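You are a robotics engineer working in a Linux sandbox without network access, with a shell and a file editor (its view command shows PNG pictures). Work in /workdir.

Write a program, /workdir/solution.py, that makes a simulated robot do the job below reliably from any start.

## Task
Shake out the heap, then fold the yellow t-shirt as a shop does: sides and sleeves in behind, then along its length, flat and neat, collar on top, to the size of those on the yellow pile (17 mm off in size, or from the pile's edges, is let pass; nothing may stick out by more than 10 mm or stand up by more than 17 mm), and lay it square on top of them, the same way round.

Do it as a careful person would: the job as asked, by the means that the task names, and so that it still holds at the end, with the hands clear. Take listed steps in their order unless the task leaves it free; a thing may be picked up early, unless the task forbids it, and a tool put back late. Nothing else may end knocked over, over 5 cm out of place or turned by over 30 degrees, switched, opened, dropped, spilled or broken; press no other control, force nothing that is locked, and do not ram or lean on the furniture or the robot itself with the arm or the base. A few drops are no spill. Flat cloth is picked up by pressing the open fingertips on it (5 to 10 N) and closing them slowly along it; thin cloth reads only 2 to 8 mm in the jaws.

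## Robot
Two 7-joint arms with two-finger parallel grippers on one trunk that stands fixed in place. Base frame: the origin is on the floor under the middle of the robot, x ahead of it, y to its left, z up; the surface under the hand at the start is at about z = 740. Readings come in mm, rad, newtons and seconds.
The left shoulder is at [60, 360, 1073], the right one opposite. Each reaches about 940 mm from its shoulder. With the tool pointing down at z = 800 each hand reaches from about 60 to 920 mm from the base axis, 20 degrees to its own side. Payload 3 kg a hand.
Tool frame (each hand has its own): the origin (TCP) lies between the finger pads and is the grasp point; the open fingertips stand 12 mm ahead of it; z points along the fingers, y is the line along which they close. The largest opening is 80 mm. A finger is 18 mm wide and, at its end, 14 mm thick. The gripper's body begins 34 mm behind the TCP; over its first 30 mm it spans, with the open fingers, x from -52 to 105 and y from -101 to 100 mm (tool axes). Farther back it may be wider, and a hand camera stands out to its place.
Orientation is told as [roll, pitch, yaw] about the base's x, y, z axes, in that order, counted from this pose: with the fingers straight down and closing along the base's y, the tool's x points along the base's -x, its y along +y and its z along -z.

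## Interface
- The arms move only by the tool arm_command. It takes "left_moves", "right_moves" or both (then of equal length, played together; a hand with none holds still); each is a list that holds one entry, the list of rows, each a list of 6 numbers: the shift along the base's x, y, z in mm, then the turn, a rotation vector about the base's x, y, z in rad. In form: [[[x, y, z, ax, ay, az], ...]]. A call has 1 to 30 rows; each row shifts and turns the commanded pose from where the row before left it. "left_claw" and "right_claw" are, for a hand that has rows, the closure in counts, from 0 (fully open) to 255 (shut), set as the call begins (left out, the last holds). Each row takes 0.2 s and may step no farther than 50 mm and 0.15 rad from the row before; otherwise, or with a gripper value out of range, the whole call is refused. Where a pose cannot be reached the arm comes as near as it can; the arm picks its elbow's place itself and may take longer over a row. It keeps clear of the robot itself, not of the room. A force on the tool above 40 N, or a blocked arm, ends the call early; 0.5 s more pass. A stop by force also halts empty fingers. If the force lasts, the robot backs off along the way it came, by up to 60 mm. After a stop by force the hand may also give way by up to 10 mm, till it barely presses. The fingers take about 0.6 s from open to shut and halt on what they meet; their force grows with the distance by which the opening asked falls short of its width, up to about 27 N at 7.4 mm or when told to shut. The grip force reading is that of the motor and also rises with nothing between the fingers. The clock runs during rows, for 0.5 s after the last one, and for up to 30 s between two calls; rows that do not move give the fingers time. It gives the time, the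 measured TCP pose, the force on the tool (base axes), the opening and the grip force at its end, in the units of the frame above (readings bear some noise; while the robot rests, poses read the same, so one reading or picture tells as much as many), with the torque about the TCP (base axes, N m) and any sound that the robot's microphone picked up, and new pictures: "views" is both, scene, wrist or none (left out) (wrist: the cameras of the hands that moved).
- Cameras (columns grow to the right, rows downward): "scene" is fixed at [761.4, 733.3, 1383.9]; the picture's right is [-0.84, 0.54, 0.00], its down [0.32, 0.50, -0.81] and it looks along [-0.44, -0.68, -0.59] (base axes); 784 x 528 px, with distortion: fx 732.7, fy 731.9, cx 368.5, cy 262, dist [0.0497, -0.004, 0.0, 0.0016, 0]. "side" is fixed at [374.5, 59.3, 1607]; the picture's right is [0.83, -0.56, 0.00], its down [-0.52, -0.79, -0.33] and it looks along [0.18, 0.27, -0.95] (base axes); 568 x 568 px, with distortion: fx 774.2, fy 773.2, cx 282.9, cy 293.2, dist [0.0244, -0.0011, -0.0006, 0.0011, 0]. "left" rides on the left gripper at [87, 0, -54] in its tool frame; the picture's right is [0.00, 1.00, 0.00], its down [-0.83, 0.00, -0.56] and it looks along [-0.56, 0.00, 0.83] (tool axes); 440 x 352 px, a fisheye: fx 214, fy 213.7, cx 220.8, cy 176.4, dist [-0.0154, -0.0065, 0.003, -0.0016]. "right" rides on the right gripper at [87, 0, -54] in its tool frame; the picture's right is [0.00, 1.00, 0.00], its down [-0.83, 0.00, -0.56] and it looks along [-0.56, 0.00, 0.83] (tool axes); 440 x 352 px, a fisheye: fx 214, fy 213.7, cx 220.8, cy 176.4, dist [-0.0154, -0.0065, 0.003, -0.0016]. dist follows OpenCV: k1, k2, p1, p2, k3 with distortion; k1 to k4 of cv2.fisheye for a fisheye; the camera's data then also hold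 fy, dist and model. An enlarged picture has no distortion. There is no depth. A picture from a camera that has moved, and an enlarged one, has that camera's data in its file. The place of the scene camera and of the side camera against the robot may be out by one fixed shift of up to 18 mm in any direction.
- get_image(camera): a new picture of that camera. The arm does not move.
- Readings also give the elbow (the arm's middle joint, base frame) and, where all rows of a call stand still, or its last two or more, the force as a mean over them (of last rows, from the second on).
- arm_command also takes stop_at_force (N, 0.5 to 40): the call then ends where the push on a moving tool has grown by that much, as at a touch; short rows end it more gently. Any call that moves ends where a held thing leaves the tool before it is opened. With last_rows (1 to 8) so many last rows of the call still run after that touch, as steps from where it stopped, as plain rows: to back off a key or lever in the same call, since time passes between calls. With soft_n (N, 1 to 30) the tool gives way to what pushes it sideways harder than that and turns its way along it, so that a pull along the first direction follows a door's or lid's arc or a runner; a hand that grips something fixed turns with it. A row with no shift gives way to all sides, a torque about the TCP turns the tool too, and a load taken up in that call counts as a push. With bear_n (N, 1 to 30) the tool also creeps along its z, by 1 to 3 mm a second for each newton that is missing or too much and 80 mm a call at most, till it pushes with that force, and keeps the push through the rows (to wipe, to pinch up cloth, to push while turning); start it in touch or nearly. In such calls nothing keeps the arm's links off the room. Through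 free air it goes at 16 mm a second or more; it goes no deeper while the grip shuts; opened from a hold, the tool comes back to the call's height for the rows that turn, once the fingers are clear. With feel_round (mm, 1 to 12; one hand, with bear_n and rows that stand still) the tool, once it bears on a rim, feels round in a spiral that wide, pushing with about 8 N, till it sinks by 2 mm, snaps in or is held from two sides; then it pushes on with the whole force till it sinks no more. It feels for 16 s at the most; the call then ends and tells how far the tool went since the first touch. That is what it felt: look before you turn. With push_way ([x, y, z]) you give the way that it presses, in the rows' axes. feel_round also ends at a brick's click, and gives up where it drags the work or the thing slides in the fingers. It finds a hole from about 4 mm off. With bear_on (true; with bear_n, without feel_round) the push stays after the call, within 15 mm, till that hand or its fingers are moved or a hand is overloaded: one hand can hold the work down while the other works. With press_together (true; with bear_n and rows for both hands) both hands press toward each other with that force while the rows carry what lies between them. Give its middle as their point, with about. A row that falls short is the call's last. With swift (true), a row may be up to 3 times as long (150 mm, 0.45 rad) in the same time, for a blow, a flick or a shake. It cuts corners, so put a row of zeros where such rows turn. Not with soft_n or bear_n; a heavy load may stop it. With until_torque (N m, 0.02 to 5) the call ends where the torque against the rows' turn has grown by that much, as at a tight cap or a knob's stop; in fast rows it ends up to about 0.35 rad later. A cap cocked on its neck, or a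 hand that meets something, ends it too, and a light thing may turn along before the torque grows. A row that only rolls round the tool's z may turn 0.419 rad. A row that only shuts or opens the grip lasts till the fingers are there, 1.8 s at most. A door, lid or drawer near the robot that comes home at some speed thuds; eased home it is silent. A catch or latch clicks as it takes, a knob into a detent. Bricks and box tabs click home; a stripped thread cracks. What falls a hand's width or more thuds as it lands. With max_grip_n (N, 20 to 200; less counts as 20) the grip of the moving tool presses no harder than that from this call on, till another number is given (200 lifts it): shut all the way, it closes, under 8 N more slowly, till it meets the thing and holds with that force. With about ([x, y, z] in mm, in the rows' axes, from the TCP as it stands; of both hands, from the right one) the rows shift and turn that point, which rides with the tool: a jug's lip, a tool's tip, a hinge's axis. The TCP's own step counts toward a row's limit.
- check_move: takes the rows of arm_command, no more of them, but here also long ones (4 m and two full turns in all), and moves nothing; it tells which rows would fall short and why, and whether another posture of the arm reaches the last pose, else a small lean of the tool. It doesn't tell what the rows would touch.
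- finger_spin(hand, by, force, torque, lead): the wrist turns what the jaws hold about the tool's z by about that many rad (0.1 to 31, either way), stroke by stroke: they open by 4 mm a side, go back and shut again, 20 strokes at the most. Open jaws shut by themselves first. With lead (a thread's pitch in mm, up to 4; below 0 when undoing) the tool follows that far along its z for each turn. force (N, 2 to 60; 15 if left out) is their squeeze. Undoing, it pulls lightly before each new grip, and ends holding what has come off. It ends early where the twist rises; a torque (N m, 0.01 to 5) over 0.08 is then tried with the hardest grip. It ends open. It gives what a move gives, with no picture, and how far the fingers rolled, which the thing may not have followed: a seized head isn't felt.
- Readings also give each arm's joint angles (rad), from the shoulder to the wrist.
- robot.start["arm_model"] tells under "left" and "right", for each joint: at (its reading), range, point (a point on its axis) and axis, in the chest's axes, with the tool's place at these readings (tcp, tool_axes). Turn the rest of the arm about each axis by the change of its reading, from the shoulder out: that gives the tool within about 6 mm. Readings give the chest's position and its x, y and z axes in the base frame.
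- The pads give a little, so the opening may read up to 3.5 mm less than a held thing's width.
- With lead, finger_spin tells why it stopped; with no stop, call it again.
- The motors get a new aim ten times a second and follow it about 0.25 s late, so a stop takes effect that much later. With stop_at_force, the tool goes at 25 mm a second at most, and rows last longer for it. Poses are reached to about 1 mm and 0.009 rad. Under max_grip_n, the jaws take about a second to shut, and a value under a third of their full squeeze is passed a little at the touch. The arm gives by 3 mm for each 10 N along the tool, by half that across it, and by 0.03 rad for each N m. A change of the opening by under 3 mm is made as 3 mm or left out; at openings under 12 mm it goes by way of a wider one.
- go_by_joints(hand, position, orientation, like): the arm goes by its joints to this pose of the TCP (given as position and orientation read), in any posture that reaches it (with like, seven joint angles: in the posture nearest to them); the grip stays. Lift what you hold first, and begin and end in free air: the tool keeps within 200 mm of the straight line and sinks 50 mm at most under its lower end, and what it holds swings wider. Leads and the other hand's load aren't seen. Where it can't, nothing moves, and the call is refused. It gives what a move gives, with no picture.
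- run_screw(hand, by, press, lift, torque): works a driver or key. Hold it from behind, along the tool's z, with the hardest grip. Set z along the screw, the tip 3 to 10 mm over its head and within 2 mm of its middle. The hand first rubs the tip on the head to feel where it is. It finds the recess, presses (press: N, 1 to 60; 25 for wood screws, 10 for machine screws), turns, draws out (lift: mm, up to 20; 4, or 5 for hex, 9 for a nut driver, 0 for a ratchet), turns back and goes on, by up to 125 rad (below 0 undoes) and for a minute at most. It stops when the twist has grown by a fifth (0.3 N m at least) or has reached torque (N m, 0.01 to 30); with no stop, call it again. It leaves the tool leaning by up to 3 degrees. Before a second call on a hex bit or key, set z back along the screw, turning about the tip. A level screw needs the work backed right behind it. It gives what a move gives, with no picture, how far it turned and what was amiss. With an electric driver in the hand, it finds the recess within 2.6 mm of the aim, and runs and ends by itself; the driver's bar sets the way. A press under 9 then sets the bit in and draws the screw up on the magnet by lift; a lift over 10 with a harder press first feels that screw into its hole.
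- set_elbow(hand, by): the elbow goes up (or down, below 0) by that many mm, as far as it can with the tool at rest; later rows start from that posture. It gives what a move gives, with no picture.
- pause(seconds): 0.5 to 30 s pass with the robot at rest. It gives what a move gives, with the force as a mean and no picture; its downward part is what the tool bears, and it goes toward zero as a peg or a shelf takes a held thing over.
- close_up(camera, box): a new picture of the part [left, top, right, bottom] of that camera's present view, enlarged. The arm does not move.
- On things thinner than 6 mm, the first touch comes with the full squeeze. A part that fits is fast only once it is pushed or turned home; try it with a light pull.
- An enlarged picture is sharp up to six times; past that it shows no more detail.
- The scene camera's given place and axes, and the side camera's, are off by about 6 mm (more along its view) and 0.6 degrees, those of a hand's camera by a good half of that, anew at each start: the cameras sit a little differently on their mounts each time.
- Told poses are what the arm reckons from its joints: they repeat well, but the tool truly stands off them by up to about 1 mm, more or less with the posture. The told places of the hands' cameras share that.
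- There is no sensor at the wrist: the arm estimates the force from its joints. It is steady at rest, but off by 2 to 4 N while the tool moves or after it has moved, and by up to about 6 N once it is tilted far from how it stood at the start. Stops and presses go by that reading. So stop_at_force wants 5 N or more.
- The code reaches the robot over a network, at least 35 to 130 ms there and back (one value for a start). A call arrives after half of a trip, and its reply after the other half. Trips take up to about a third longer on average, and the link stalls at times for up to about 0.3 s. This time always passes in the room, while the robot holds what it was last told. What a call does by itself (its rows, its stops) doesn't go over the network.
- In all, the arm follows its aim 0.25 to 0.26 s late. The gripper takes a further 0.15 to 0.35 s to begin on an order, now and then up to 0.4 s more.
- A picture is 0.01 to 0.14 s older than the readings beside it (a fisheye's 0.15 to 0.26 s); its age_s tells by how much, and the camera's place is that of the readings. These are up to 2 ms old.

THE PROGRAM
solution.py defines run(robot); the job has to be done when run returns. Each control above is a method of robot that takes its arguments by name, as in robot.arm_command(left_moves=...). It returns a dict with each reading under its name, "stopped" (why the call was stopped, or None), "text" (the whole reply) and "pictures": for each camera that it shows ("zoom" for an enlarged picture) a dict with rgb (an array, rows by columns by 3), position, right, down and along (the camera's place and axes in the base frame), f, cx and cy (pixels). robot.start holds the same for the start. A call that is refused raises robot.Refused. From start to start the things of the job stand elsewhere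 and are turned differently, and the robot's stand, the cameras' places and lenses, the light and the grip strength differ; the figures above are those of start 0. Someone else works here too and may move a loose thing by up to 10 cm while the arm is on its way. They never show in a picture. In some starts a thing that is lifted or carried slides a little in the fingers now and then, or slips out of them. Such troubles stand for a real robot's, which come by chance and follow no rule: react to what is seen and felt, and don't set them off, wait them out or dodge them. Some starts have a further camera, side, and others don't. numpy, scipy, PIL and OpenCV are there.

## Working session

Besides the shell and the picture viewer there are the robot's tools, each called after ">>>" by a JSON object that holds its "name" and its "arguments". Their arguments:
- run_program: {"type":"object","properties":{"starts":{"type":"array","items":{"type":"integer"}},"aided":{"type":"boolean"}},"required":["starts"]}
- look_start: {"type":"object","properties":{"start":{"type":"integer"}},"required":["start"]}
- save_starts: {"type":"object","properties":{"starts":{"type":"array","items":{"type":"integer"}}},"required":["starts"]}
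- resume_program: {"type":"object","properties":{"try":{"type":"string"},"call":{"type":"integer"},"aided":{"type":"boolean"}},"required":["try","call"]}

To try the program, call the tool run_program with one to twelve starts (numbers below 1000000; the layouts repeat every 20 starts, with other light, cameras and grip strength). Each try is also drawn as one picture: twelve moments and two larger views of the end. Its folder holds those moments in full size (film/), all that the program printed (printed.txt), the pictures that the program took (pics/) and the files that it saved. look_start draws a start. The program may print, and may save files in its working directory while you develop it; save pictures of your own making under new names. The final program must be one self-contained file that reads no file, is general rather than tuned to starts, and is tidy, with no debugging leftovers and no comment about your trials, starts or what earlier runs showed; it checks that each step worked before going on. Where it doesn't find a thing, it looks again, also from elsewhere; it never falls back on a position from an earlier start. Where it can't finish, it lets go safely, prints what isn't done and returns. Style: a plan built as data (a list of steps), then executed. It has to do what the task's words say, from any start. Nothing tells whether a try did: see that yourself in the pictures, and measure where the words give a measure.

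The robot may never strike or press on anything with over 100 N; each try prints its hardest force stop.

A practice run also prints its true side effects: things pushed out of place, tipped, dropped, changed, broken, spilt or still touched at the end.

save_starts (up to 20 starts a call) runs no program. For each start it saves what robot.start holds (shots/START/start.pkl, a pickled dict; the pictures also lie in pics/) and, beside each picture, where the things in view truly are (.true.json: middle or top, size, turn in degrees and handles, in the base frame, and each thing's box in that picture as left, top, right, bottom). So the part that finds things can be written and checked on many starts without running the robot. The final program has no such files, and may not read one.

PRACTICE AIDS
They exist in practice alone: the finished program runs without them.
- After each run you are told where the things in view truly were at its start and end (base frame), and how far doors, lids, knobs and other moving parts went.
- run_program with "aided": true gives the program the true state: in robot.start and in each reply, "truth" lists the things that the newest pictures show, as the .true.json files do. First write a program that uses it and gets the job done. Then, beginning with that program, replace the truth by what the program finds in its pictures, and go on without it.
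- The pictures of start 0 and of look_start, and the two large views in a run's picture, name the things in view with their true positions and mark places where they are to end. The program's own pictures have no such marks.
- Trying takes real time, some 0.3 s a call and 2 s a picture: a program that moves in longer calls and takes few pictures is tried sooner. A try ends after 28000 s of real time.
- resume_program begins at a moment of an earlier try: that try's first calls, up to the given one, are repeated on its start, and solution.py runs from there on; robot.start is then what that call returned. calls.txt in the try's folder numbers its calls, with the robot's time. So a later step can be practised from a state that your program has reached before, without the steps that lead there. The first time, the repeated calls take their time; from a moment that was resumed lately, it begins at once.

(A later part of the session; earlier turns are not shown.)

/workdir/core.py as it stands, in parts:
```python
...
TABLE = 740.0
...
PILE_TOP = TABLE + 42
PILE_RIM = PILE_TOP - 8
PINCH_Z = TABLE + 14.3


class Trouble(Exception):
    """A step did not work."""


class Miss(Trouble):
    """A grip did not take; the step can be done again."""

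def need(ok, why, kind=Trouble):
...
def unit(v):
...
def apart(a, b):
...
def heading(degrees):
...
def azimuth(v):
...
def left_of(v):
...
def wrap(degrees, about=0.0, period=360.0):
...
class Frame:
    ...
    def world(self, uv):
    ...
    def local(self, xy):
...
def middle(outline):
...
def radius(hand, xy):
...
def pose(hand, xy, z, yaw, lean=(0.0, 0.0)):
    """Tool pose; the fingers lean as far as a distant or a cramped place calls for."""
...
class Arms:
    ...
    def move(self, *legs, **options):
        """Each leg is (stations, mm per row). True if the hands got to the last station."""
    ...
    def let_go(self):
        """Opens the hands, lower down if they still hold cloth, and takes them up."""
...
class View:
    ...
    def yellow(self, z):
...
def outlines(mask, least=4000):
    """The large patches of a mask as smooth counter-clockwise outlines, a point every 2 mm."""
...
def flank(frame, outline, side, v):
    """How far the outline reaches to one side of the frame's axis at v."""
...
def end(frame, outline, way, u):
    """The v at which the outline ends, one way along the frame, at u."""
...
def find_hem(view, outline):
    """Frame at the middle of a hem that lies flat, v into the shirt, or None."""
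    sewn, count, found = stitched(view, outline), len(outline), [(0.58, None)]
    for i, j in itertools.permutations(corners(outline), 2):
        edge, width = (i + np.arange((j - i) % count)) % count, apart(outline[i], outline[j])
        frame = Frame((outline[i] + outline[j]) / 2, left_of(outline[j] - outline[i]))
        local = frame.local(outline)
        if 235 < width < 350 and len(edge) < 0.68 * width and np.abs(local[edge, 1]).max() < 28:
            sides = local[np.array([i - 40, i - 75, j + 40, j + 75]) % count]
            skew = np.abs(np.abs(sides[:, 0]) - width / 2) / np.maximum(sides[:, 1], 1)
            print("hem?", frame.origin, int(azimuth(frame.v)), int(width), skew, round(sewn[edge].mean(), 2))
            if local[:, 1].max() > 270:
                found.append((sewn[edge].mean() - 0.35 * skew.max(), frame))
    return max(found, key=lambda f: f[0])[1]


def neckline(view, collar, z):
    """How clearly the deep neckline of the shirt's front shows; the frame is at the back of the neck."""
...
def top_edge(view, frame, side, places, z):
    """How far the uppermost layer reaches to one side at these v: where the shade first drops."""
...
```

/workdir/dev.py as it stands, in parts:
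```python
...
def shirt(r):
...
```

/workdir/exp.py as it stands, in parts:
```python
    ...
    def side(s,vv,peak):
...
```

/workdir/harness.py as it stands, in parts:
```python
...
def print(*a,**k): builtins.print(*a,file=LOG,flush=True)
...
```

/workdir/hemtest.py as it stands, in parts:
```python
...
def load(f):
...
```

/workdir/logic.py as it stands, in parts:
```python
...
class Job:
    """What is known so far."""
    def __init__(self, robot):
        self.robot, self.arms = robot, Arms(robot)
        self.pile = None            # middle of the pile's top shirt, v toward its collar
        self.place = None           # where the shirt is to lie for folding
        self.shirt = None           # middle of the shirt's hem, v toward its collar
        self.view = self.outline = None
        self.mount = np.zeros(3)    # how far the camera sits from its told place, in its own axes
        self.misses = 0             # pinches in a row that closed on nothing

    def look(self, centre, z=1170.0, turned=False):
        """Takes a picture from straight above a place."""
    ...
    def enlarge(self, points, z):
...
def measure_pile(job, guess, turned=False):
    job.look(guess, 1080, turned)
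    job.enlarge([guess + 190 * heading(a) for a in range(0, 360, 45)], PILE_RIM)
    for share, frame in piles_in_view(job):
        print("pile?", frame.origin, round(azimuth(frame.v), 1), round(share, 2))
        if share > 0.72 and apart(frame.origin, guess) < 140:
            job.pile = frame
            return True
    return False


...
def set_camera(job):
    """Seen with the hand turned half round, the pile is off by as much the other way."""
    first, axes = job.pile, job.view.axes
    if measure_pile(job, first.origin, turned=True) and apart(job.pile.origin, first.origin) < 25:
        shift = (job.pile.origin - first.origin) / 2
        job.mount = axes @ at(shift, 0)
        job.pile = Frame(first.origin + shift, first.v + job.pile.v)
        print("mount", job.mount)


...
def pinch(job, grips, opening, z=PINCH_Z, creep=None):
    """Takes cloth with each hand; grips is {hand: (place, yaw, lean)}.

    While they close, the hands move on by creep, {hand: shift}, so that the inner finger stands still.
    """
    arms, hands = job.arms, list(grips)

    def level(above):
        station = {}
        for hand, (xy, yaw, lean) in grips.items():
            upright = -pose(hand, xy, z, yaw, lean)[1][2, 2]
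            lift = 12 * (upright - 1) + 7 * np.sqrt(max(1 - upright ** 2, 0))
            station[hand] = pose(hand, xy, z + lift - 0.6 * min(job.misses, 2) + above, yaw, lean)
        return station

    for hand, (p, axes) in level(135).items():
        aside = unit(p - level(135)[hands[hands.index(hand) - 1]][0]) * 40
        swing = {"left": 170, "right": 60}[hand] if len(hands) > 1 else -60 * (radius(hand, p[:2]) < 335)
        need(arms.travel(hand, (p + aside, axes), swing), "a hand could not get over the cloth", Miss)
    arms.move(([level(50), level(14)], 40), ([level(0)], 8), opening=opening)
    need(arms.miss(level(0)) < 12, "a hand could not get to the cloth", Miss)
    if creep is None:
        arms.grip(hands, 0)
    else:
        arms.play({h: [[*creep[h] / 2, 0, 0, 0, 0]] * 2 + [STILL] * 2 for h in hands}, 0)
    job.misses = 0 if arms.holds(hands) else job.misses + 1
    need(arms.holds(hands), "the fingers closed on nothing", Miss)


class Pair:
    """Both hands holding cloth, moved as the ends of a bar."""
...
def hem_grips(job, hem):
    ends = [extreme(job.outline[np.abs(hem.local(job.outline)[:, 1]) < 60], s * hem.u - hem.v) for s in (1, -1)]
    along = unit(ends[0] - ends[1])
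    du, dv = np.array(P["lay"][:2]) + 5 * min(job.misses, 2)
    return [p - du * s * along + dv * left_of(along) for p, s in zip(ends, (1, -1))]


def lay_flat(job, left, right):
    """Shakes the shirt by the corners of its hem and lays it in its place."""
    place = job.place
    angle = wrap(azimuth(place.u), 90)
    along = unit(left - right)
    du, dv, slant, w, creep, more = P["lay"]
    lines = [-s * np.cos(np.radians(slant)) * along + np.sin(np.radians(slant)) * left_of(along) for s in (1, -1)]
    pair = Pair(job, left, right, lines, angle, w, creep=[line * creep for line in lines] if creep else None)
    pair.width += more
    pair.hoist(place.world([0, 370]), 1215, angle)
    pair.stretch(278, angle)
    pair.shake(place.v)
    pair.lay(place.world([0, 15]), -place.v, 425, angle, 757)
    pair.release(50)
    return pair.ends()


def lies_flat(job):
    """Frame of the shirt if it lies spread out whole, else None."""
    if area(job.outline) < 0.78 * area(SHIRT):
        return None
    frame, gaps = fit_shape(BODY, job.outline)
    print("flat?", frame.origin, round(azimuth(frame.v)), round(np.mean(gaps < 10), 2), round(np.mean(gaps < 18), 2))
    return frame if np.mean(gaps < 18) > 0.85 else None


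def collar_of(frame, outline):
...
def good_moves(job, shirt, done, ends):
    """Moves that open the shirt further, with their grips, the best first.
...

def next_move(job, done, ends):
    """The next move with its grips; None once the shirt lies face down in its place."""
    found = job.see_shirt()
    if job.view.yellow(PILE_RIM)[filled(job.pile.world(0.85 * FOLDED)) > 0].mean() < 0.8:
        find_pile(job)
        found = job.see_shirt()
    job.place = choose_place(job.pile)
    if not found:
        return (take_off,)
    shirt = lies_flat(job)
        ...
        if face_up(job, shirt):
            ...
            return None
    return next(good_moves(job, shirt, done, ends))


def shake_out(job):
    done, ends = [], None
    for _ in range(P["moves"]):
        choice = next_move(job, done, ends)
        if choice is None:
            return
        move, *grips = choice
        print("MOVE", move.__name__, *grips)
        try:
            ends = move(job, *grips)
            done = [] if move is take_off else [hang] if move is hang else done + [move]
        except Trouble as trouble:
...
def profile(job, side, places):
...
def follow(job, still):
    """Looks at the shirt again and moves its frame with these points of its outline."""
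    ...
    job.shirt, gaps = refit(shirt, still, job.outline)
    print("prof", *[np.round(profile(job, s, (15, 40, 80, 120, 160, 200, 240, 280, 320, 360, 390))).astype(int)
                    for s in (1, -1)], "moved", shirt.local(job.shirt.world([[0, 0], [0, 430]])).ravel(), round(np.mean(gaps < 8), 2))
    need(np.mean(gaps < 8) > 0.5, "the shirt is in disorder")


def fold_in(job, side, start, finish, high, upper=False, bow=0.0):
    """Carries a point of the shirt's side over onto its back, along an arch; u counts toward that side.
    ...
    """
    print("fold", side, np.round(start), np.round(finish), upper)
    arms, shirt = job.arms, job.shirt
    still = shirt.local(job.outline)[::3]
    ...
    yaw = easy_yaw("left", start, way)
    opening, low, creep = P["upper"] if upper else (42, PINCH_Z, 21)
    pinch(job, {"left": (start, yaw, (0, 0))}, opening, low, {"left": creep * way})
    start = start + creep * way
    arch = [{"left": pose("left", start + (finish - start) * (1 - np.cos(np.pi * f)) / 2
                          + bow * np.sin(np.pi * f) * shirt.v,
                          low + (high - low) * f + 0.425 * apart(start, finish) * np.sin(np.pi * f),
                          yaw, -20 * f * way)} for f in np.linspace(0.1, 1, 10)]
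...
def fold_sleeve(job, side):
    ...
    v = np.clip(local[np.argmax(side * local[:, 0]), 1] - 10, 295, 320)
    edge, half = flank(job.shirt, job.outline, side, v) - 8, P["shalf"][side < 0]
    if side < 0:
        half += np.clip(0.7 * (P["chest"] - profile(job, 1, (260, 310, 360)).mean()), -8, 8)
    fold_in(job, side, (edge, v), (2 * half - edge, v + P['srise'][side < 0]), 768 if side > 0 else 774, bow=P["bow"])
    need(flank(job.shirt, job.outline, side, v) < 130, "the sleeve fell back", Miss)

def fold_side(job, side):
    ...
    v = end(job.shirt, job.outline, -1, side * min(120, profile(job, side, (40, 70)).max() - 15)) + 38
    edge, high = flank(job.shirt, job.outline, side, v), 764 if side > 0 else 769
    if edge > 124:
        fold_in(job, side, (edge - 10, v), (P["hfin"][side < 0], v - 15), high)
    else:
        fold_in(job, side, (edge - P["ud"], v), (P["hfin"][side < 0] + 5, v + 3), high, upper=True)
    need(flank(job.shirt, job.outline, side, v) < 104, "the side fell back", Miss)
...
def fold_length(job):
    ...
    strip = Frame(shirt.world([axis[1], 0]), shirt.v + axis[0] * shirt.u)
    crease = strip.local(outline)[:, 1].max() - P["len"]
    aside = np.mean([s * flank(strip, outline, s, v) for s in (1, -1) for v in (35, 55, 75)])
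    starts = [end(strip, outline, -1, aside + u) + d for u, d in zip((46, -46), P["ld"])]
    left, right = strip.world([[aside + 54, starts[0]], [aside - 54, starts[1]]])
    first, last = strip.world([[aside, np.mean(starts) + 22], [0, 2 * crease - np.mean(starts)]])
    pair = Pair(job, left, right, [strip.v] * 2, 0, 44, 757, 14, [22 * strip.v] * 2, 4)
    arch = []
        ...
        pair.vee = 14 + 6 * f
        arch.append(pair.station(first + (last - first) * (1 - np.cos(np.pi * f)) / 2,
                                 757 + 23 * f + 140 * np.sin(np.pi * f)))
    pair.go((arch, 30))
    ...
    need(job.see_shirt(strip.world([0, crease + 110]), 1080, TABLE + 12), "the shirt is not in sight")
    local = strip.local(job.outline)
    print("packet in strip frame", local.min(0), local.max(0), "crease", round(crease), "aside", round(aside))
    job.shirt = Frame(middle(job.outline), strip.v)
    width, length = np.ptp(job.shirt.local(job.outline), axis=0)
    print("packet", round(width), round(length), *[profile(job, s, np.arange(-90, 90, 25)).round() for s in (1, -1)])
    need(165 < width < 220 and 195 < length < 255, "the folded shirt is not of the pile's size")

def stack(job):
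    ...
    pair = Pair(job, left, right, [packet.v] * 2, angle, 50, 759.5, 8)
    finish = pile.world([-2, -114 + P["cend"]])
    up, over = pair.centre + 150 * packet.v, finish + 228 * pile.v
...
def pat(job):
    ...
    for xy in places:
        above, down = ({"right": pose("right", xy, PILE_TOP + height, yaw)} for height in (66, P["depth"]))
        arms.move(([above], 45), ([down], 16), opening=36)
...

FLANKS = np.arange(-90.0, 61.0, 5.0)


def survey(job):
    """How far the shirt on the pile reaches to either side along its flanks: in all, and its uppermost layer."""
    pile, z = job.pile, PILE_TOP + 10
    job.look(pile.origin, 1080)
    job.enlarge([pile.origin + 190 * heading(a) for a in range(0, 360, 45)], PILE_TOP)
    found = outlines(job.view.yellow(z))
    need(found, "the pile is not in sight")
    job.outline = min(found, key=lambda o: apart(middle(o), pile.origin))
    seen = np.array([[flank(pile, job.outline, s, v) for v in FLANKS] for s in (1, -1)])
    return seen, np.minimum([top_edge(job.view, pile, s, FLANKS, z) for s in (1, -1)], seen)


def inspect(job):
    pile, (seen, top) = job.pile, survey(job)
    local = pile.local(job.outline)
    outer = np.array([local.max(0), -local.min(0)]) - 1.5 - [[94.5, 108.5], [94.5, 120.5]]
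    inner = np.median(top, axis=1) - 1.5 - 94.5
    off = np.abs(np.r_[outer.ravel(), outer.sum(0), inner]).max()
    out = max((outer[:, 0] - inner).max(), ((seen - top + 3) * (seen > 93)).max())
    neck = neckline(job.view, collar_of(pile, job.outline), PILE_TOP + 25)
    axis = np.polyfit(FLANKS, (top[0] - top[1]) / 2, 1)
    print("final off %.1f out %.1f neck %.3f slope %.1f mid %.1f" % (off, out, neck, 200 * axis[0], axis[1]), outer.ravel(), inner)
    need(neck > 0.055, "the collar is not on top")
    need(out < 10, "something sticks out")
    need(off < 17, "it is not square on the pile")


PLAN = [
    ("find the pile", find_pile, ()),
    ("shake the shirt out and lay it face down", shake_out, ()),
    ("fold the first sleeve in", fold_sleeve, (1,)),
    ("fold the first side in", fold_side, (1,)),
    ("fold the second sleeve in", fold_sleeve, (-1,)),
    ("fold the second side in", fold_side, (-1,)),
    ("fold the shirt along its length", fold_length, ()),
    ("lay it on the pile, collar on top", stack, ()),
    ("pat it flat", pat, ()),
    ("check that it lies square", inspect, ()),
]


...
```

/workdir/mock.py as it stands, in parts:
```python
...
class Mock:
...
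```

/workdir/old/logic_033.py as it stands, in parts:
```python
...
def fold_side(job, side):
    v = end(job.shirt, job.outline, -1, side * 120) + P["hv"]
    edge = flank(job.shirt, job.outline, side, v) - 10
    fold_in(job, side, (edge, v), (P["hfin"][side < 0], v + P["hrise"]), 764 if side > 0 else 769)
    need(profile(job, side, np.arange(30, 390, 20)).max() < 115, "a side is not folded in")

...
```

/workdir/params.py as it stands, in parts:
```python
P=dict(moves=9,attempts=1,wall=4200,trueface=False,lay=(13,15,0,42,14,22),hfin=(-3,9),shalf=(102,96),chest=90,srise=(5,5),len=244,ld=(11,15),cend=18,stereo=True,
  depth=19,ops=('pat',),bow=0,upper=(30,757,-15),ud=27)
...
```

```bash
cd /workdir; cat harness.py params.py build.sh; echo ------; cat mock.py
```

```text
# ---------------- dev harness
import time, pickle, builtins, os, traceback
LOG=open('log.txt','w')
def print(*a,**k): builtins.print(*a,file=LOG,flush=True)
np.set_printoptions(precision=1,suppress=True,linewidth=220)
class Stop(Exception): pass
class Spy:
    def __init__(s,r): s.r=r; s.Refused=r.Refused; s.start=r.start; s.n=0; s.tr=None; s.k=0; s.all=None; s.t=0; s.pile=None; s.t0=time.time()
    def __getattr__(s,name):
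        def f(**k):
            s.n+=1
            t0=time.time()
            if t0-s.t0>P['wall']: raise Stop()
            try: r=getattr(s.r,name)(**k)
            except s.r.Refused as e: print('REFUSED',name,str(e)[:200]); raise
            if name=='go_by_joints' and (r['stopped'] or np.abs(np.subtract(r[k['hand']+'_joint angles'],k['like'])).max()>.3): print(f" [{s.n} {time.time()-t0:.0f}s] t={r['t']:.1f} joints",k['hand'],np.round(r[k['hand']+'_position']),'elbow',np.round(r[k['hand']+'_elbow']),'dq',np.abs(np.subtract(r[k['hand']+'_joint angles'],k['like'])).max().round(2),r['stopped'] or '')
            if name=='arm_command':
                s.t=r['t']; why=(r.get('stopped') or '')[:90]
                if 'out of reach' in r['text']: i=r['text'].index('out of reach'); why+=r['text'][max(0,i-12):i+170].split('right_pos')[0].split('left joints')[0].replace('\n',' ').replace('approached as far as the arm can','')
                print(f" [{s.n} {time.time()-t0:.0f}s] t={r['t']:.1f} {why}",*[f"|{h[0]} {np.round(r[h+'_position']).astype(int)} F{np.round(r[h+'_wrist_force']).astype(int)} o{r[h+'_opening']}" for h in HANDS if h+'_moves' in k])
            if r.get('truth'):
                tr=r['truth']; s.all=tr if isinstance(tr,list) else tr.get('things',[])
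                for o in s.all:
                    if o['name']=='yellow t-shirt': s.tr=o
                    elif o['name'].startswith('folded') and o['centre'][2]>765: s.pile=o
            return r
        return f
def keep(job,name):
    spy=job.robot; spy.k+=1; job.snap=f'snap_{spy.k:02d}{name}.pkl'; save(job)
    print('SNAP',spy.k,name,'call',spy.n,f'wall {time.time()-spy.t0:.0f}',{k:spy.tr[k] for k in('lies_open','top_z')} if spy.tr else '')
def save(job):
    v=job.view; spy=job.robot
    pickle.dump(dict(pic=v.pictures[0],zoom=v.pictures[min(1,len(v.pictures)-1)],pics=v.pictures,truth=spy.tr,all=spy.all,pile=job.pile and (job.pile.origin,job.pile.v),shirt=job.shirt and (job.shirt.origin,job.shirt.v)),open(job.snap,'wb'))
import sys
_see=Job.see_shirt
def see(job,*a,**k):
    r=_see(job,*a,**k); keep(job,{'next_move':'u','follow':'side','fold_length':'packet'}.get(sys._getframe(1).f_code.co_name,'x')); return r
Job.see_shirt=see
_measure=measure_pile
def measure_pile(job,g,turned=False):
    r=_measure(job,g,turned); keep(job,'pile'); o=job.robot.pile
    if o and r: T=Frame(o['centre'][:2],heading(o['yaw']+90)); print('pile error',T.local(job.pile.origin),round(wrap(azimuth(job.pile.v)-azimuth(T.v)),1))
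    return r
_face=face_up
def face_up(job,shirt):
    r=_face(job,shirt); save(job); tr=job.robot.tr
    collar=collar_of(shirt,job.outline)
    t=None if not tr else area(np.array(tr['own_corners'])[:,:2])>0
    print('FACE',r,round(neckline(job.view,collar,CLOTH),3),'truth',t)
    return t if P['trueface'] and t is not None else r
def stereo(job,frame,name,r=170,z=1060,plane=790):
    out=outward('left',frame.origin); views=[]
    for s in (1,-1):
        job.look(frame.origin+s*55*left_of(out),z); job.enlarge([frame.origin+r*heading(a) for a in range(0,360,45)],plane); views.append(job.view.pictures)
    spy=job.robot; spy.k+=1
    pickle.dump(dict(views=views,frame=(frame.origin,frame.v),truth=spy.tr,pile=spy.pile),open(f'st_{spy.k:02d}{name}.pkl','wb')); print('STEREO',name,'top',spy.tr and spy.tr['top_z'])
_inspect=inspect
def inspect2(job,name='end'):
    try: _inspect(job)
    finally:
        keep(job,name); tr=job.robot.tr; o=job.robot.pile
        if o and tr: T=Frame(o['centre'][:2],heading(o['yaw']+90)); print('TRUE END',name,'corners',T.local(np.array(tr['corners'])[:,:2]).round().tolist(),'neck',T.local(tr['neck'][:2]),'top',tr['top_z'],'mid z',tr['centre'][2],'pile',o['centre'],o['yaw'])
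        if P.get('stereo') and name=='end': stereo(job,job.pile,'end')
def trials(job):
    name='Aend'
    for op in P['ops']:
        try: inspect2(job,name)
        except Trouble as t: print('  ->',t)
        print('OP',op); name=op[:2]+'end'
        try: globals()[op](job)
        except Trouble as t: print('Could not',op,t); job.arms.let_go()
    inspect2(job)
PLAN=PLAN[:-2]+[('check',trials,())]
_run=run
def run(robot):
    if 'arm_model' not in robot.start: robot.start['arm_model']=pickle.load(open('/workdir/shots/0/start.pkl','rb'))['arm_model']
    if P.get('exp'):
        print('clock',time.time())
        try: experiment(Job(Spy(robot)))
        except Exception: print(traceback.format_exc())
        print('clock',time.time()); return
    n=next((k for k,p in IDS.items() if apart(p,robot.start['left_position'])<0.5),-1)
    P.update(VARIANTS.get(n,{})); print('layout',n,VARIANTS.get(n,{}))
    try: _run(Spy(robot))
    except Stop: print('WALL')
    except Exception: print(traceback.format_exc())
P=dict(moves=9,attempts=1,wall=4200,trueface=False,lay=(13,15,0,42,14,22),hfin=(-3,9),shalf=(102,96),chest=90,srise=(5,5),len=244,ld=(11,15),cend=18,stereo=True,
  depth=19,ops=('pat',),bow=0,upper=(30,757,-15),ud=27)
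BW=dict(bow=28,srise=(-6,0)); U1=dict(srise=(-7,5)); U2=dict(srise=(-7,5),upper=(34,757.5,17),ud=24)
VARIANTS={0:BW,1:U1,2:U2,3:U1,4:U2,8:BW,11:U1,12:BW,13:U2,14:BW,18:U1,100:BW}
python3 mkids.py > ids.py; cat core.py logic.py harness.py expt.py ids.py params.py > solution.py
------
import pickle,sys,os,numpy as np,builtins
from scipy.spatial.transform import Rotation as R
os.makedirs('tmp/mock',exist_ok=True)
src=open('solution.py').read(); st=pickle.load(open('shots/0/start.pkl','rb'))
def L(f): return pickle.load(open('/workdir/runs/'+f,'rb'))
class Refused(Exception): pass
class Mock:
    Refused=Refused
    def __init__(s,seq):
        s.start=st; s.s={k:v for k,v in st.items() if k not in('pictures','truth')}; s.seq=seq; s.cur=None; s.t=0; s.q={}
    def rep(s,**k): return dict(s.s,t=s.t,stopped=None,text='',truth=s.cur and [s.cur['truth']],**k)
    def check(s,h,what):
        g=(np.array(s.s[h+'_position']),R.from_euler('xyz',s.s[h+'_orientation']).as_matrix()@G['DOWN']); m=st['arm_model'][h]
        lo,hi=np.transpose(m['range']); q0=np.clip(s.q.get(h,m['at']),lo+.02,hi-.02)
        def err(q):
            p,ax,e=G['chain'](m,q); return np.r_[p+[0,0,1073]-g[0],150*(ax-g[1]).ravel(),.5*(q-q0)]
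        r=G['least_squares'](err,q0,bounds=(lo+.01,hi-.01),max_nfev=15); s.q[h]=r.x
        if np.linalg.norm(r.fun[:12])>6: G['print']('   IK miss',what,h,g[0].round(),r.fun[:3].round(),np.linalg.norm(r.fun[3:12]).round(),r.x.round(2))
    def arm_command(s,**k):
        for h in('left','right'):
            if h+'_moves' in k:
                rows=np.array(k[h+'_moves'][0]); assert 1<=len(rows)<=30 and rows.shape[1]==6
                f=3 if k.get('swift') else 1
                assert np.linalg.norm(rows[:,:3],axis=1).max()<=50*f+1e-6 and np.linalg.norm(rows[:,3:],axis=1).max()<=.15*f,rows
                for i,r in enumerate(rows):
                    s.s[h+'_position']=np.add(s.s[h+'_position'],r[:3]); s.s[h+'_orientation']=(R.from_rotvec(r[3:])*R.from_euler('xyz',s.s[h+'_orientation'])).as_euler('xyz')
                    if IK and (i%2==0 or i==len(rows)-1): s.check(h,i)
                if h+'_claw' in k: c=k[h+'_claw']; assert 0<=c<=255; s.s[h+'_opening']=max(3,round(80*(1-c/255)))
        s.t+=.2*len(rows)+.5; return s.rep()
    def go_by_joints(s,hand,position,orientation,like):
        s.s[hand+'_position']=position; s.s[hand+'_orientation']=orientation; s.s[hand+'_joint angles']=like; s.q[hand]=np.array(like); s.t+=3
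        if IK: s.check(hand,'joints')
        return s.rep()
    def get_image(s,camera):
        if s.s['left_position'][2]>1000: s.cur=L(s.seq.pop(0))
        return s.rep(pictures={camera:s.cur['pic']})
    def close_up(s,camera,box):
        assert 0<=box[0]<box[2]<=440 and 0<=box[1]<box[3]<=352,box
        return s.rep(pictures={'zoom':s.cur['zoom']})
    def __getattr__(s,n): return lambda **k:s.rep()
IK='ik' in sys.argv
os.chdir('tmp/mock'); G={}; exec(src,G)
def mp(job,g,turned=False):
    job.look(g,1080,turned) if IK else 0; job.pile=G['Frame'](*eval(os.environ.get('PILE','(633,-37),(1,.12)'))); return True
G['measure_pile']=mp
faces=[False]*4; G['face_up']=lambda j,s:faces.pop(0)
G['P'].update(eval(os.environ.get('V','{}'))); G['VARIANTS']={}; G['P']['attempts']=1
R18='023_start14/snap_%s.pkl'
seq={'next_move':[R18%x for x in('04u','05u','06u','07u','08u')],'follow':[R18%x for x in('09side','10side','11side','12side','12side','12side')],'fold_length':[R18%'13packet'],'survey':['018_start3/snap_13end.pkl']*9,'find_pile':[R18%'01pile']*3}
import inspect as I
def gi(s,camera):
    if camera=='scene': return s.rep()
    for f in I.stack():
        if f.function in('stereo','mp','fold_over'): break
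        if f.function in seq: s.cur=L(seq[f.function].pop(0)); break
    return s.rep(pictures={camera:s.cur['pic']})
Mock.get_image=gi
G['run'](Mock(seq)); G['LOG'].close(); print(open('log.txt').read())
```

```bash
cd /workdir; ls runs | tail -30 | tr '\n' ' '; echo; ls runs/034_start2 | head -40 | tr '\n' ' '; echo; cat runs/034_start2/printed.txt | head; grep -n -B3 -A3 "force" runs/034_start2/log.txt | tail -20 | cut -c1-250; nproc; head -20 runs/034_start2/calls.txt | cut -c1-200
```

```text
031_start4 031_start8 032_start0 032_start1 032_start2 032_start3 033_start0 033_start1 033_start100 033_start11 033_start12 033_start13 033_start14 033_start18 033_start2 033_start3 033_start4 033_start8 034_start0 034_start1 034_start100 034_start11 034_start12 034_start13 034_start14 034_start18 034_start2 034_start3 034_start4 034_start8 
calls.txt film film.png log.txt pics printed.txt snap_01pile.pkl snap_02pile.pkl snap_03u.pkl snap_04u.pkl snap_05u.pkl snap_06u.pkl snap_07u.pkl snap_08side.pkl snap_09side.pkl snap_10side.pkl snap_11side.pkl snap_12packet.pkl snap_13pile.pkl snap_14Aend.pkl snap_15end.pkl solution.py st_16end.pkl 
80- [98 2s] t=208.9  |l [667 320 881] F[-2  0 -1] o79.9 |r [ 330 -170 1000] F[ 1 -2  0] o79.9
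81-SNAP 11 side call 101 wall 1414 {'lies_open': 0.49, 'top_z': 779.0}
82-prof [69 70 73 77 78 76 77 79 80 80 79] [ 81  82  82  85  86  85  90  98 105 109 110] moved [ 21.3 -10.  -13.2 418.6] 1.0
83: [104 8s] t=220.0 stopped in row 6 (right hand): the force on the tool passed its limit at 40 N (the reading |l [716 366 760] F[-1  1 -1] o44.0 |r [674 266 764] F[0 0 0] o44.0
84- [105 17s] t=221.9  |l [695 374 761] F[-1  1  0] o4.3 |r [653 274 764] F[0 0 0] o2.2
85- [106 39s] t=226.0  |l [382 489 780] F[-1  0 -1] o4.3 |r [340 390 779] F[ 1 -1  0] o2.2
86- [107 15s] t=227.6  |l [382 489 780] F[-1  0 -1] o36.2 |r [340 390 780] F[ 1 -1  0] o36.2
2
1 2.6 s go_by_joints
2 6.4 s go_by_joints
3 6.5 s get_image
4 7.9 s go_by_joints
5 8.0 s get_image
6 8.1 s close_up
7 13.4 s go_by_joints
8 13.5 s get_image
9 13.6 s close_up
10 18.8 s go_by_joints
11 18.9 s get_image
12 19.1 s close_up
13 21.4 s go_by_joints
14 23.2 s arm_command
15 28.7 s arm_command
16 31.9 s arm_command
17 34.1 s arm_command
18 38.6 s arm_command
19 40.7 s arm_command
20 41.9 s arm_command
```

```bash
cd /workdir; cat tmp/score.py | head -60; echo ----; cat fl.py | head -60; ls runs/034_start1/pics | head -30 | tr '\n' ' '
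```

```text
import glob,pickle,re,sys
exec(open('/workdir/core.py').read())
def mk(ps):
    v=View(ps[0],np.zeros(3))
    for p in ps[1:]: v.add(p)
    return v
T=[]
for f in sorted(sum([glob.glob(f'/workdir/runs/{a}_*/snap_*end.pkl') for a in sys.argv[1:]],[])):
    c=pickle.load(open(f,'rb')); pile=Frame(*c['pile']); v=mk(c['pics']); z=792
    o=min(outlines(v.yellow(z)),key=lambda o:apart(middle(o),pile.origin)); loc=pile.local(o); pl=np.arange(-90,61,5.)
    uv=np.stack(np.meshgrid(np.arange(-125,125,1.),np.arange(130,-130,-1.)),-1); im=np.clip(v.colours(pile.world(uv),z)*1.2,0,255).astype('u1')[:,:,::-1].copy(); s=''
    for side in(-1,1):
        sil=np.array([flank(pile,o,side,x) for x in pl]); top=np.minimum(top_edge(v,pile,side,pl,z),sil)
        for a,b,x in zip(top,sil,pl): cv2.circle(im,(int(125+side*a),int(130-x)),1,(0,0,255),-1)
        ledge=((sil-top)*(sil>91)).max(); s+=' | top %3d..%3d med %3d sil %3d ledge %2d'%(top.min(),top.max(),np.median(top),(side*loc[:,0]).max(),ledge)
    name=f[14:-7].replace('_start',' s').replace('snap_',''); t=c['truth']
    print('%-12s'%name,s,'| v %4d %3d'%(loc[:,1].min(),loc[:,1].max()),t and pile.local(np.array(t['corners'])[:,:2]).round().astype(int)[:,0].tolist())
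    cv2.putText(im,name,(60,130),0,.5,(255,255,255),1); T.append(im)
n=7; T=T[-28:]; T+=[T[0]*0]*(-len(T)%n); cv2.imwrite('/workdir/tmp/m.png',np.vstack([np.hstack(T[i:i+n]) for i in range(0,len(T),n)]))
----
import sys,re
src=open('sn.py').read()
src=src.replace("if c: T=sum","""def seq(r):
    F=sorted(glob.glob(r+'/snap_*.pkl')); K=[i for i,f in enumerate(F) if 'side' in f]; A=int(os.environ.get('A',0))
    S=[i for i in K if i-1 not in K]
    if len(S)<=A: return []
    out=[F[S[A]-1]]
    for f in F[S[A]:]:
        if 'u.' in f: break
        if 'pile' not in f: out.append(f)
    return out
rows=[[tile(f,a,s) for f in seq(r)] for r in runs]; rows=[r for r in rows if r]
if c: T=sum""")
src=src.replace("elif MODE=='shirt' and d.get('shirt'):","elif 'u.' in f and t: h=np.array(t['own_corners'])[:2,:2].mean(0); F=Frame(h,np.array(t['neck'][:2])-h); F=Frame(F.world([0,220]),F.v)\n    elif MODE=='shirt' and d.get('shirt'):")
exec(src)
000_left.json 000_left.png 000_right.json 000_right.png 000_scene.json 000_scene.png 000_side.json 000_side.png 004_left.json 004_left.png 006_left.json 006_left.png 007_zoom.json 007_zoom.png 010_left.json 010_left.png 011_zoom.json 011_zoom.png 014_left.json 014_left.png 015_zoom.json 015_zoom.png 029_left.json 029_left.png 030_zoom.json 030_zoom.png 048_left.json 048_left.png 049_zoom.json 049_zoom.png 
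```

```bash
cd /workdir; cat > tmp/corner.py <<'E'
exec(open('/workdir/core.py').read())
import pickle,glob
np.set_printoptions(precision=1,suppress=True)
for d in sorted(glob.glob('/workdir/runs/03[34]_start*')):
    F=sorted(glob.glob(d+'/snap_*side.pkl'))
    import re
    L=open(d+'/log.txt').read().split('\n')
    for i,l in enumerate(L):
        m=re.search(r'\|l \[ *(\d+) +(-?\d+) +(\d+)\] F\[.*?\] o4[34]\.\d \|r \[ *(\d+) +(-?\d+) +(\d+)\] F\[(.*?)\] o4[34]\.\d',l)
        if m and int(m.group(3))<770:
            l_,r_=np.array(list(map(float,m.groups()[:3]))),np.array(list(map(float,m.groups()[3:6])))
            ang=wrap(azimuth((l_-r_)[:2]),90); v=left_of(unit((l_-r_)[:2])); v=v if v[0]<0 else -v
            yaw=ang-90+90; lean=14*heading(ang)+4*v
            p,ax=pose('right',r_[:2],757,yaw,lean); up=-ax[2,2]; lift=12*(up-1)+7*np.sqrt(1-up**2)
            p,ax=pose('right',r_[:2],757+lift,yaw,lean)
            c=[(p+ax@[105,s,-55])[2] for s in(25,-25)]
            print(d[14:],r_,'radius',round(radius('right',r_[:2])),'tilt',round(np.degrees(np.arccos(up))),'corner',np.array(c),m.group(7))
E
python3 tmp/corner.py
```

```text
033_start0 [656. 225. 759.] radius 835 tilt 18 corner [779.9 777.2] 1 0 1
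033_start1 [662. 226. 759.] radius 840 tilt 20 corner [775.8 773.6] 0 0 0
033_start100 [662. 219. 758.] radius 835 tilt 18 corner [779.9 777.3]  0 -2  1
033_start11 [654. 223. 758.] radius 832 tilt 16 corner [784.  780.8] 0 0 0
033_start12 [634. 205. 759.] radius 805 tilt 15 corner [788.  784.5] -2  2  2
033_start13 [646. 222. 759.] radius 826 tilt 15 corner [788.  784.5] 0 1 0
033_start14 [660. 216. 759.] radius 832 tilt 16 corner [784.  780.7]  0 -2 -1
033_start18 [652. 206. 760.] radius 819 tilt 15 corner [788.  784.5] 0 0 0
033_start2 [636. 230. 759.] radius 825 tilt 15 corner [788.  784.5]  0 -1  1
033_start3 [658. 231. 760.] radius 841 tilt 20 corner [775.8 773.5] -1 -1  2
033_start4 [654. 226. 759.] radius 834 tilt 16 corner [784.  780.8] 0 0 2
033_start8 [648. 202. 759.] radius 813 tilt 15 corner [788.  784.5]  1  2 -1
034_start0 [639. 239. 759.] radius 833 tilt 16 corner [784.  780.7] 1 1 2
034_start1 [656. 225. 758.] radius 835 tilt 18 corner [784.1 780.9] 0 1 1
034_start100 [653. 244. 760.] radius 846 tilt 22 corner [771.8 769.3]  0 -1  2
034_start11 [655. 220. 759.] radius 831 tilt 16 corner [784.  780.9]  1 -1  1
034_start12 [648. 244. 759.] radius 843 tilt 20 corner [775.9 772.9] -2  1  1
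034_start13 [648. 232. 759.] radius 834 tilt 16 corner [784.  780.8] 0 0 1
034_start14 [659. 231. 759.] radius 841 tilt 20 corner [775.8 773.3]  1 -2  0
034_start18 [658. 228. 760.] radius 839 tilt 18 corner [779.9 777.1]  1 -1  0
034_start2 [674. 266. 764.] radius 877 tilt 41 corner [730.6 735.6] 0 0 0
034_start3 [657. 231. 759.] radius 840 tilt 18 corner [779.9 777. ]  0 -1  2
034_start4 [655. 221. 759.] radius 832 tilt 16 corner [784.  780.9]  0 -2  1
034_start8 [666. 236. 759.] radius 850 tilt 24 corner [767.7 767. ]  0 -1  1
```

```bash
cd /workdir; cp core.py old/core_034.py; cp logic.py old/logic_034.py
python3 - <<'E'
import re
c=open('core.py').read(); l=open('logic.py').read()
def sub(s,a,b):
    assert s.count(a)==1,(s.count(a),a)
    return s.replace(a,b)
c=sub(c,'''            print("hem?", frame.origin, int(azimuth(frame.v)), int(width), skew, round(sewn[edge].mean(), 2))\n''','')
c=sub(c,'''PINCH_Z = TABLE + 14.3
''','''PINCH_Z = TABLE + 14.3
CAMERA_CORNERS = np.array([[105.0, 25.0, -55.0], [105.0, -25.0, -55.0]])

MAY_BE_OFF = 17.0
MAY_STICK_OUT = 10.0
LEEWAYS = (0.9, 0.95, 1.0, 1.0)     # share of these limits that is let pass, attempt by attempt
LAST_ATTEMPT_S = 1400.0
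LAST_SHAKE_S = 1900.0
''')
l=sub(l,'''        self.misses = 0             # pinches in a row that closed on nothing
''','''        self.misses = 0             # pinches in a row that closed on nothing
        self.leeway = 1.0
''')
l=sub(l,'''        print("pile?", frame.origin, round(azimuth(frame.v), 1), round(share, 2))\n''','')
l=sub(l,'''        print("mount", job.mount)\n''','')
l=sub(l,'''    for hand, (p, axes) in level(135).items():
''','''    lowest = min((p + CAMERA_CORNERS @ axes.T)[:, 2].min() for p, axes in level(0).values())
    need(lowest > TABLE + 4, "the cloth is too far away to be pinched")
    for hand, (p, axes) in level(135).items():
''')
l=sub(l,'''    du, dv = np.array(P["lay"][:2]) + 5 * min(job.misses, 2)
''','''    du, dv = np.array([13, 15]) + 5 * min(job.misses, 2)
''')
l=sub(l,'''    along = unit(left - right)
    du, dv, slant, w, creep, more = P["lay"]
    lines = [-s * np.cos(np.radians(slant)) * along + np.sin(np.radians(slant)) * left_of(along) for s in (1, -1)]
    pair = Pair(job, left, right, lines, angle, w, creep=[line * creep for line in lines] if creep else None)
    pair.width += more
''','''    inward = [unit(right - left), unit(left - right)]
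    pair = Pair(job, left, right, inward, angle, 42, creep=[14 * line for line in inward])
    pair.width += 22
''')
l=sub(l,'''    print("flat?", frame.origin, round(azimuth(frame.v)), round(np.mean(gaps < 10), 2), round(np.mean(gaps < 18), 2))\n''','')
l=sub(l,'''    for _ in range(P["moves"]):
''','''    while job.arms.state["t"] < LAST_SHAKE_S:
''')
l=sub(l,'''        print("MOVE", move.__name__, *grips)\n''','')
l=sub(l,'''    print("prof", *[np.round(profile(job, s, (15, 40, 80, 120, 160, 200, 240, 280, 320, 360, 390))).astype(int)
                    for s in (1, -1)], "moved", shirt.local(job.shirt.world([[0, 0], [0, 430]])).ravel(), round(np.mean(gaps < 8), 2))\n''','')
l=sub(l,'def fold_in(job, side, start, finish, high, upper=False, bow=0.0):','def fold_in(job, side, start, finish, high, upper=False):')
l=sub(l,'''    print("fold", side, np.round(start), np.round(finish), upper)\n''','')
l=sub(l,'P["upper"] if upper','(30, TABLE + 17, -15) if upper')
l=sub(l,'''(1 - np.cos(np.pi * f)) / 2
                          + bow * np.sin(np.pi * f) * shirt.v,
''','''(1 - np.cos(np.pi * f)) / 2,
''')
l=sub(l,'''    edge, half = flank(job.shirt, job.outline, side, v) - 8, P["shalf"][side < 0]
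    if side < 0:
        half += np.clip(0.7 * (P["chest"] - profile(job, 1, (260, 310, 360)).mean()), -8, 8)
    fold_in(job, side, (edge, v), (2 * half - edge, v + P['srise'][side < 0]), 768 if side > 0 else 774, bow=P["bow"])
''','''    edge = flank(job.shirt, job.outline, side, v) - 8
    if side > 0:
        crease, rise, high = 102, -7, TABLE + 28
    else:
        lacking = 90 - profile(job, 1, (260, 310, 360)).mean()
        crease, rise, high = 96 + np.clip(0.7 * lacking, -8, 8), 5, TABLE + 34
    fold_in(job, side, (edge, v), (2 * crease - edge, v + rise), high)
''')
l=sub(l,'''    edge, high = flank(job.shirt, job.outline, side, v), 764 if side > 0 else 769
''','''    edge = flank(job.shirt, job.outline, side, v)
    goal, high = (-3, TABLE + 24) if side > 0 else (9, TABLE + 29)
''')
l=sub(l,'(P["hfin"][side < 0], v - 15)','(goal, v - 15)')
l=sub(l,'(edge - P["ud"], v), (P["hfin"][side < 0] + 5, v + 3)','(edge - 27, v), (goal + 5, v + 3)')
l=sub(l,'P["len"]','244')
l=sub(l,'''    starts = [end(strip, outline, -1, aside + u) + d for u, d in zip((46, -46), P["ld"])]
    left, right = strip.world([[aside + 54, starts[0]], [aside - 54, starts[1]]])
    first, last = strip.world([[aside, np.mean(starts) + 22], [0, 2 * crease - np.mean(starts)]])
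''','''    starts = [end(strip, outline, -1, aside + u) + depth for u, depth in ((46, 11), (-46, 15))]
    nearer = np.clip(radius("right", strip.world([aside - 54, starts[1]])) - 855, 0, 18)
    left, right = strip.world([[aside - nearer + 54, starts[0]], [aside - nearer - 54, starts[1]]])
    first, last = strip.world([[aside - nearer, np.mean(starts) + 22], [-nearer, 2 * crease - np.mean(starts)]])
''')
l=sub(l,'''    local = strip.local(job.outline)
    print("packet in strip frame", local.min(0), local.max(0), "crease", round(crease), "aside", round(aside))
''','')
l=sub(l,'''    print("packet", round(width), round(length), *[profile(job, s, np.arange(-90, 90, 25)).round() for s in (1, -1)])\n''','')
l=sub(l,'-114 + P["cend"]','-96')
l=sub(l,'P["depth"]','19')
open('core.py','w').write(c); open('logic.py','w').write(l)
E
grep -n 'P\[\|print(' core.py logic.py; python3 - <<'E'
import pickle
s=pickle.load(open('/workdir/shots/0/start.pkl','rb')); print([k for k in s])
E
```

```text
logic.py:422:            print("Trying again:", trouble)
logic.py:577:    print("final off %.1f out %.1f neck %.3f slope %.1f mid %.1f" % (off, out, neck, 200 * axis[0], axis[1]), outer.ravel(), inner)
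logic.py:606:            print(f"Could not {words}: {trouble}.")
logic.py:615:    for _ in range(P["attempts"]):
logic.py:619:    print("Not done:", "; ".join(words for words, _, _ in left))
['stopped', 'text', 't', 'left_position', 'left_orientation', 'left_wrist_force', 'left_moment', 'left_opening', 'left_grip_force', 'left_joint angles', 'left_elbow', 'right_position', 'right_orientation', 'right_wrist_force', 'right_moment', 'right_opening', 'right_grip_force', 'right_joint angles', 'right_elbow', 'chest position', 'chest axes', 'pictures', 'arm_model']
```

```bash
cd /workdir; python3 - <<'E'
l=open('logic.py').read()
def sub(s,a,b):
    assert s.count(a)==1,(s.count(a),a)
    return s.replace(a,b)
l=sub(l,'''def next_move(job, done, ends):
    """The next move with its grips; None once the shirt lies face down in its place."""
''','''def next_move(job, done, ends, failures):
    """The next move with its grips; None once the shirt lies face down in its place.

    A move that has failed twice gives way to the next best.
    """
''')
l=sub(l,'''    return next(good_moves(job, shirt, done, ends))
''','''    return list(itertools.islice(good_moves(job, shirt, done, ends), 1 + failures // 2))[-1]
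''')
l=sub(l,'''    done, ends = [], None
    while''','''    done, ends, failures = [], None, 0
    while''')
l=sub(l,'next_move(job, done, ends)\n        if choice','next_move(job, done, ends, failures)\n        if choice')
l=sub(l,'''            ends = move(job, *grips)
''','''            ends, failures = move(job, *grips), 0
''')
l=sub(l,'''            print("Trying again:", trouble)
            job.arms.let_go()
            done = done if 0 < job.misses < 3 else []
''','''            print(f"Shaking out: {trouble}; trying again.")
            job.arms.let_go()
            done, failures = done if 0 < job.misses < 3 else [], failures + 1
''')
i=l.index('FLANKS = np.arange')
l=l[:i]+'''def survey(job):
    """How far the shirt on the pile reaches to either side along its flanks: in all, and its uppermost layer."""
    pile, z, places = job.pile, PILE_TOP + 10, np.arange(-90.0, 61.0, 5.0)
    job.look(pile.origin, 1080)
    job.enlarge([pile.origin + 190 * heading(a) for a in range(0, 360, 45)], PILE_TOP)
    found = outlines(job.view.yellow(z))
    need(found, "the pile is not in sight")
    job.outline = min(found, key=lambda o: apart(middle(o), pile.origin))
    seen = np.array([[flank(pile, job.outline, s, v) for v in places] for s in (1, -1)])
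    return seen, np.minimum([top_edge(job.view, pile, s, places, z) for s in (1, -1)], seen)


def inspect(job):
    """Measures the shirt's edges against the pile's, and its lower layers against its uppermost."""
    pile, (seen, top) = job.pile, survey(job)
    local = pile.local(job.outline)
    outer = np.array([local.max(0), -local.min(0)]) - BLUR - PILE_REACH
    inner = np.median(top, axis=1) - BLUR - PILE_REACH[:, 0]
    off = np.abs(np.r_[outer.ravel(), outer.sum(0), inner]).max()
    out = max((outer[:, 0] - inner).max(), ((seen - top + 3) * (seen > 93)).max())
    print(f"The shirt is {off:.0f} mm off the pile's size and edges, and sticks out by {out:.0f} mm.")
    need(neckline(job.view, collar_of(pile, job.outline), PILE_TOP + 25) > 0.055, "the collar is not on top")
    need(out < job.leeway * MAY_STICK_OUT, "something sticks out")
    need(off < job.leeway * MAY_BE_OFF, "it is not square on the pile")


# ---------------------------------------------------------------- the plan

PLAN = [
    ("find the pile", find_pile, ()),
    ("shake the shirt out and lay it face down", shake_out, ()),
    ("fold the first sleeve in", fold_sleeve, (1,)),
    ("fold the first side in", fold_side, (1,)),
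    ("fold the second sleeve in", fold_sleeve, (-1,)),
    ("fold the second side in", fold_side, (-1,)),
    ("fold the shirt along its length", fold_length, ()),
    ("lay it on the pile, collar on top", stack, ()),
    ("pat it flat", pat, ()),
    ("leave it neat and square", inspect, ()),
]


def perform(job, words, step, arguments):
    """Does one step of the plan, again after a missed grip; False if the shirt has to be shaken out anew."""
    for missed in range(3):
        try:
            if missed:
                follow(job, job.shirt.local(job.outline)[::3])
            step(job, *arguments)
            return True
        except (Trouble, job.robot.Refused, ValueError) as trouble:
            print(f"Could not {words}: {trouble}.")
            job.arms.let_go()
            if not isinstance(trouble, Miss):
                break
    return False


def run(robot):
    job, left = Job(robot), PLAN
    for job.leeway in LEEWAYS:
        left = list(itertools.dropwhile(lambda step: perform(job, *step), PLAN[job.pile is not None:]))
        if not left:
            print("The shirt lies folded on the pile.")
            return
        if job.arms.state["t"] > LAST_ATTEMPT_S:
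            break
    print("Not done:", "; ".join(words for words, _, _ in left))
'''
open('logic.py','w').write(l)
c=open('core.py').read()
c=sub(c,'''PINCH_Z = TABLE + 14.3
''','''PILE_REACH = np.array([[94.5, 108.5], [94.5, 120.5]])   # from its middle: right and collar, left and fold
PINCH_Z = TABLE + 14.3
BLUR = 1.5                          # by how much an outline in a picture lies outside the cloth
''')
open('core.py','w').write(c)
E
cat core.py logic.py > final.py; python3 -m pyflakes final.py 2>&1 | head; awk 'length>120' final.py; sed -n 1,45p final.py
```

```text
python3.13: No module named pyflakes
"""Shakes out a t-shirt, folds it as a shop does and lays it on the pile.

Lengths are in mm and angles in degrees. Cloth is taken by closing the fingertips along it, and
the left hand's camera looks down on the result after every move.
"""
import itertools

import cv2
import numpy as np
from scipy.ndimage import median_filter, uniform_filter1d
from scipy.optimize import least_squares
from scipy.spatial import cKDTree
from scipy.spatial.transform import Rotation

HANDS = ("left", "right")
SIDE = {"left": 1, "right": -1}
SHOULDER = {"left": np.array([60.0, 360.0, 1073.0]), "right": np.array([60.0, -360.0, 1073.0])}
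DOWN = np.diag([-1.0, 1.0, -1.0])
STILL = [0.0] * 6
TABLE = 740.0
TABLE_EDGE = 246.0
CLOTH = TABLE + 3
PILE_TOP = TABLE + 42
PILE_RIM = PILE_TOP - 8
PILE_REACH = np.array([[94.5, 108.5], [94.5, 120.5]])   # from its middle: right and collar, left and fold
PINCH_Z = TABLE + 14.3
BLUR = 1.5                          # by how much an outline in a picture lies outside the cloth
CAMERA_CORNERS = np.array([[105.0, 25.0, -55.0], [105.0, -25.0, -55.0]])

MAY_BE_OFF = 17.0
MAY_STICK_OUT = 10.0
LEEWAYS = (0.9, 0.95, 1.0, 1.0)     # share of these limits that is let pass, attempt by attempt
LAST_ATTEMPT_S = 1400.0
LAST_SHAKE_S = 1900.0


class Trouble(Exception):
    """A step did not work."""


class Miss(Trouble):
    """A grip did not take; the step can be done again."""


def need(ok, why, kind=Trouble):
```

```bash
cd /workdir; cp solution.py old/dev_solution_034.py; cp final.py solution.py
python3 - <<'E'
s=open('mock.py').read()
s=s.replace("G['P'].update(eval(os.environ.get('V','{}'))); G['VARIANTS']={}; G['P']['attempts']=1","G['print']=print; G['LEEWAYS']=(0.9,)")
s=s.replace("G['run'](Mock(seq)); G['LOG'].close(); print(open('log.txt').read())","m=Mock(seq); G['run'](m); print('t',m.t)")
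open('mock2.py','w').write(s)
E
time python3 mock2.py ik
python3 - <<'E'
import ast,builtins
src=open('/workdir/solution.py').read(); t=ast.parse(src)
defs=[n.name for n in ast.walk(t) if isinstance(n,(ast.FunctionDef,ast.ClassDef))]+[x.id for n in t.body if isinstance(n,ast.Assign) for x in n.targets if isinstance(x,ast.Name)]
import re
print('unused:',[d for d in defs if len(re.findall(r'\b'+d+r'\b',src))<2])
names={n.id for n in ast.walk(t) if isinstance(n,ast.Name) and isinstance(n.ctx,ast.Load)}
bound={n.id for n in ast.walk(t) if isinstance(n,ast.Name) and not isinstance(n.ctx,ast.Load)}|set(defs)|{a.arg for n in ast.walk(t) if isinstance(n,ast.arguments) for a in n.args+n.kwonlyargs+[x for x in(n.vararg,n.kwarg) if x]}|{(a.asname or a.name) for n in ast.walk(t) if isinstance(n,(ast.Import,ast.ImportFrom)) for a in n.names}
print('undefined:',names-bound-set(dir(builtins)))
E
```

```text
The shirt is 87 mm off the pile's size and edges, and sticks out by 33 mm.
Could not leave it neat and square: something sticks out.
Not done: leave it neat and square
t 246.8
unused: []
undefined: {'trouble'}
real	0m13.345s
user	0m12.652s
sys	0m0.587s
```

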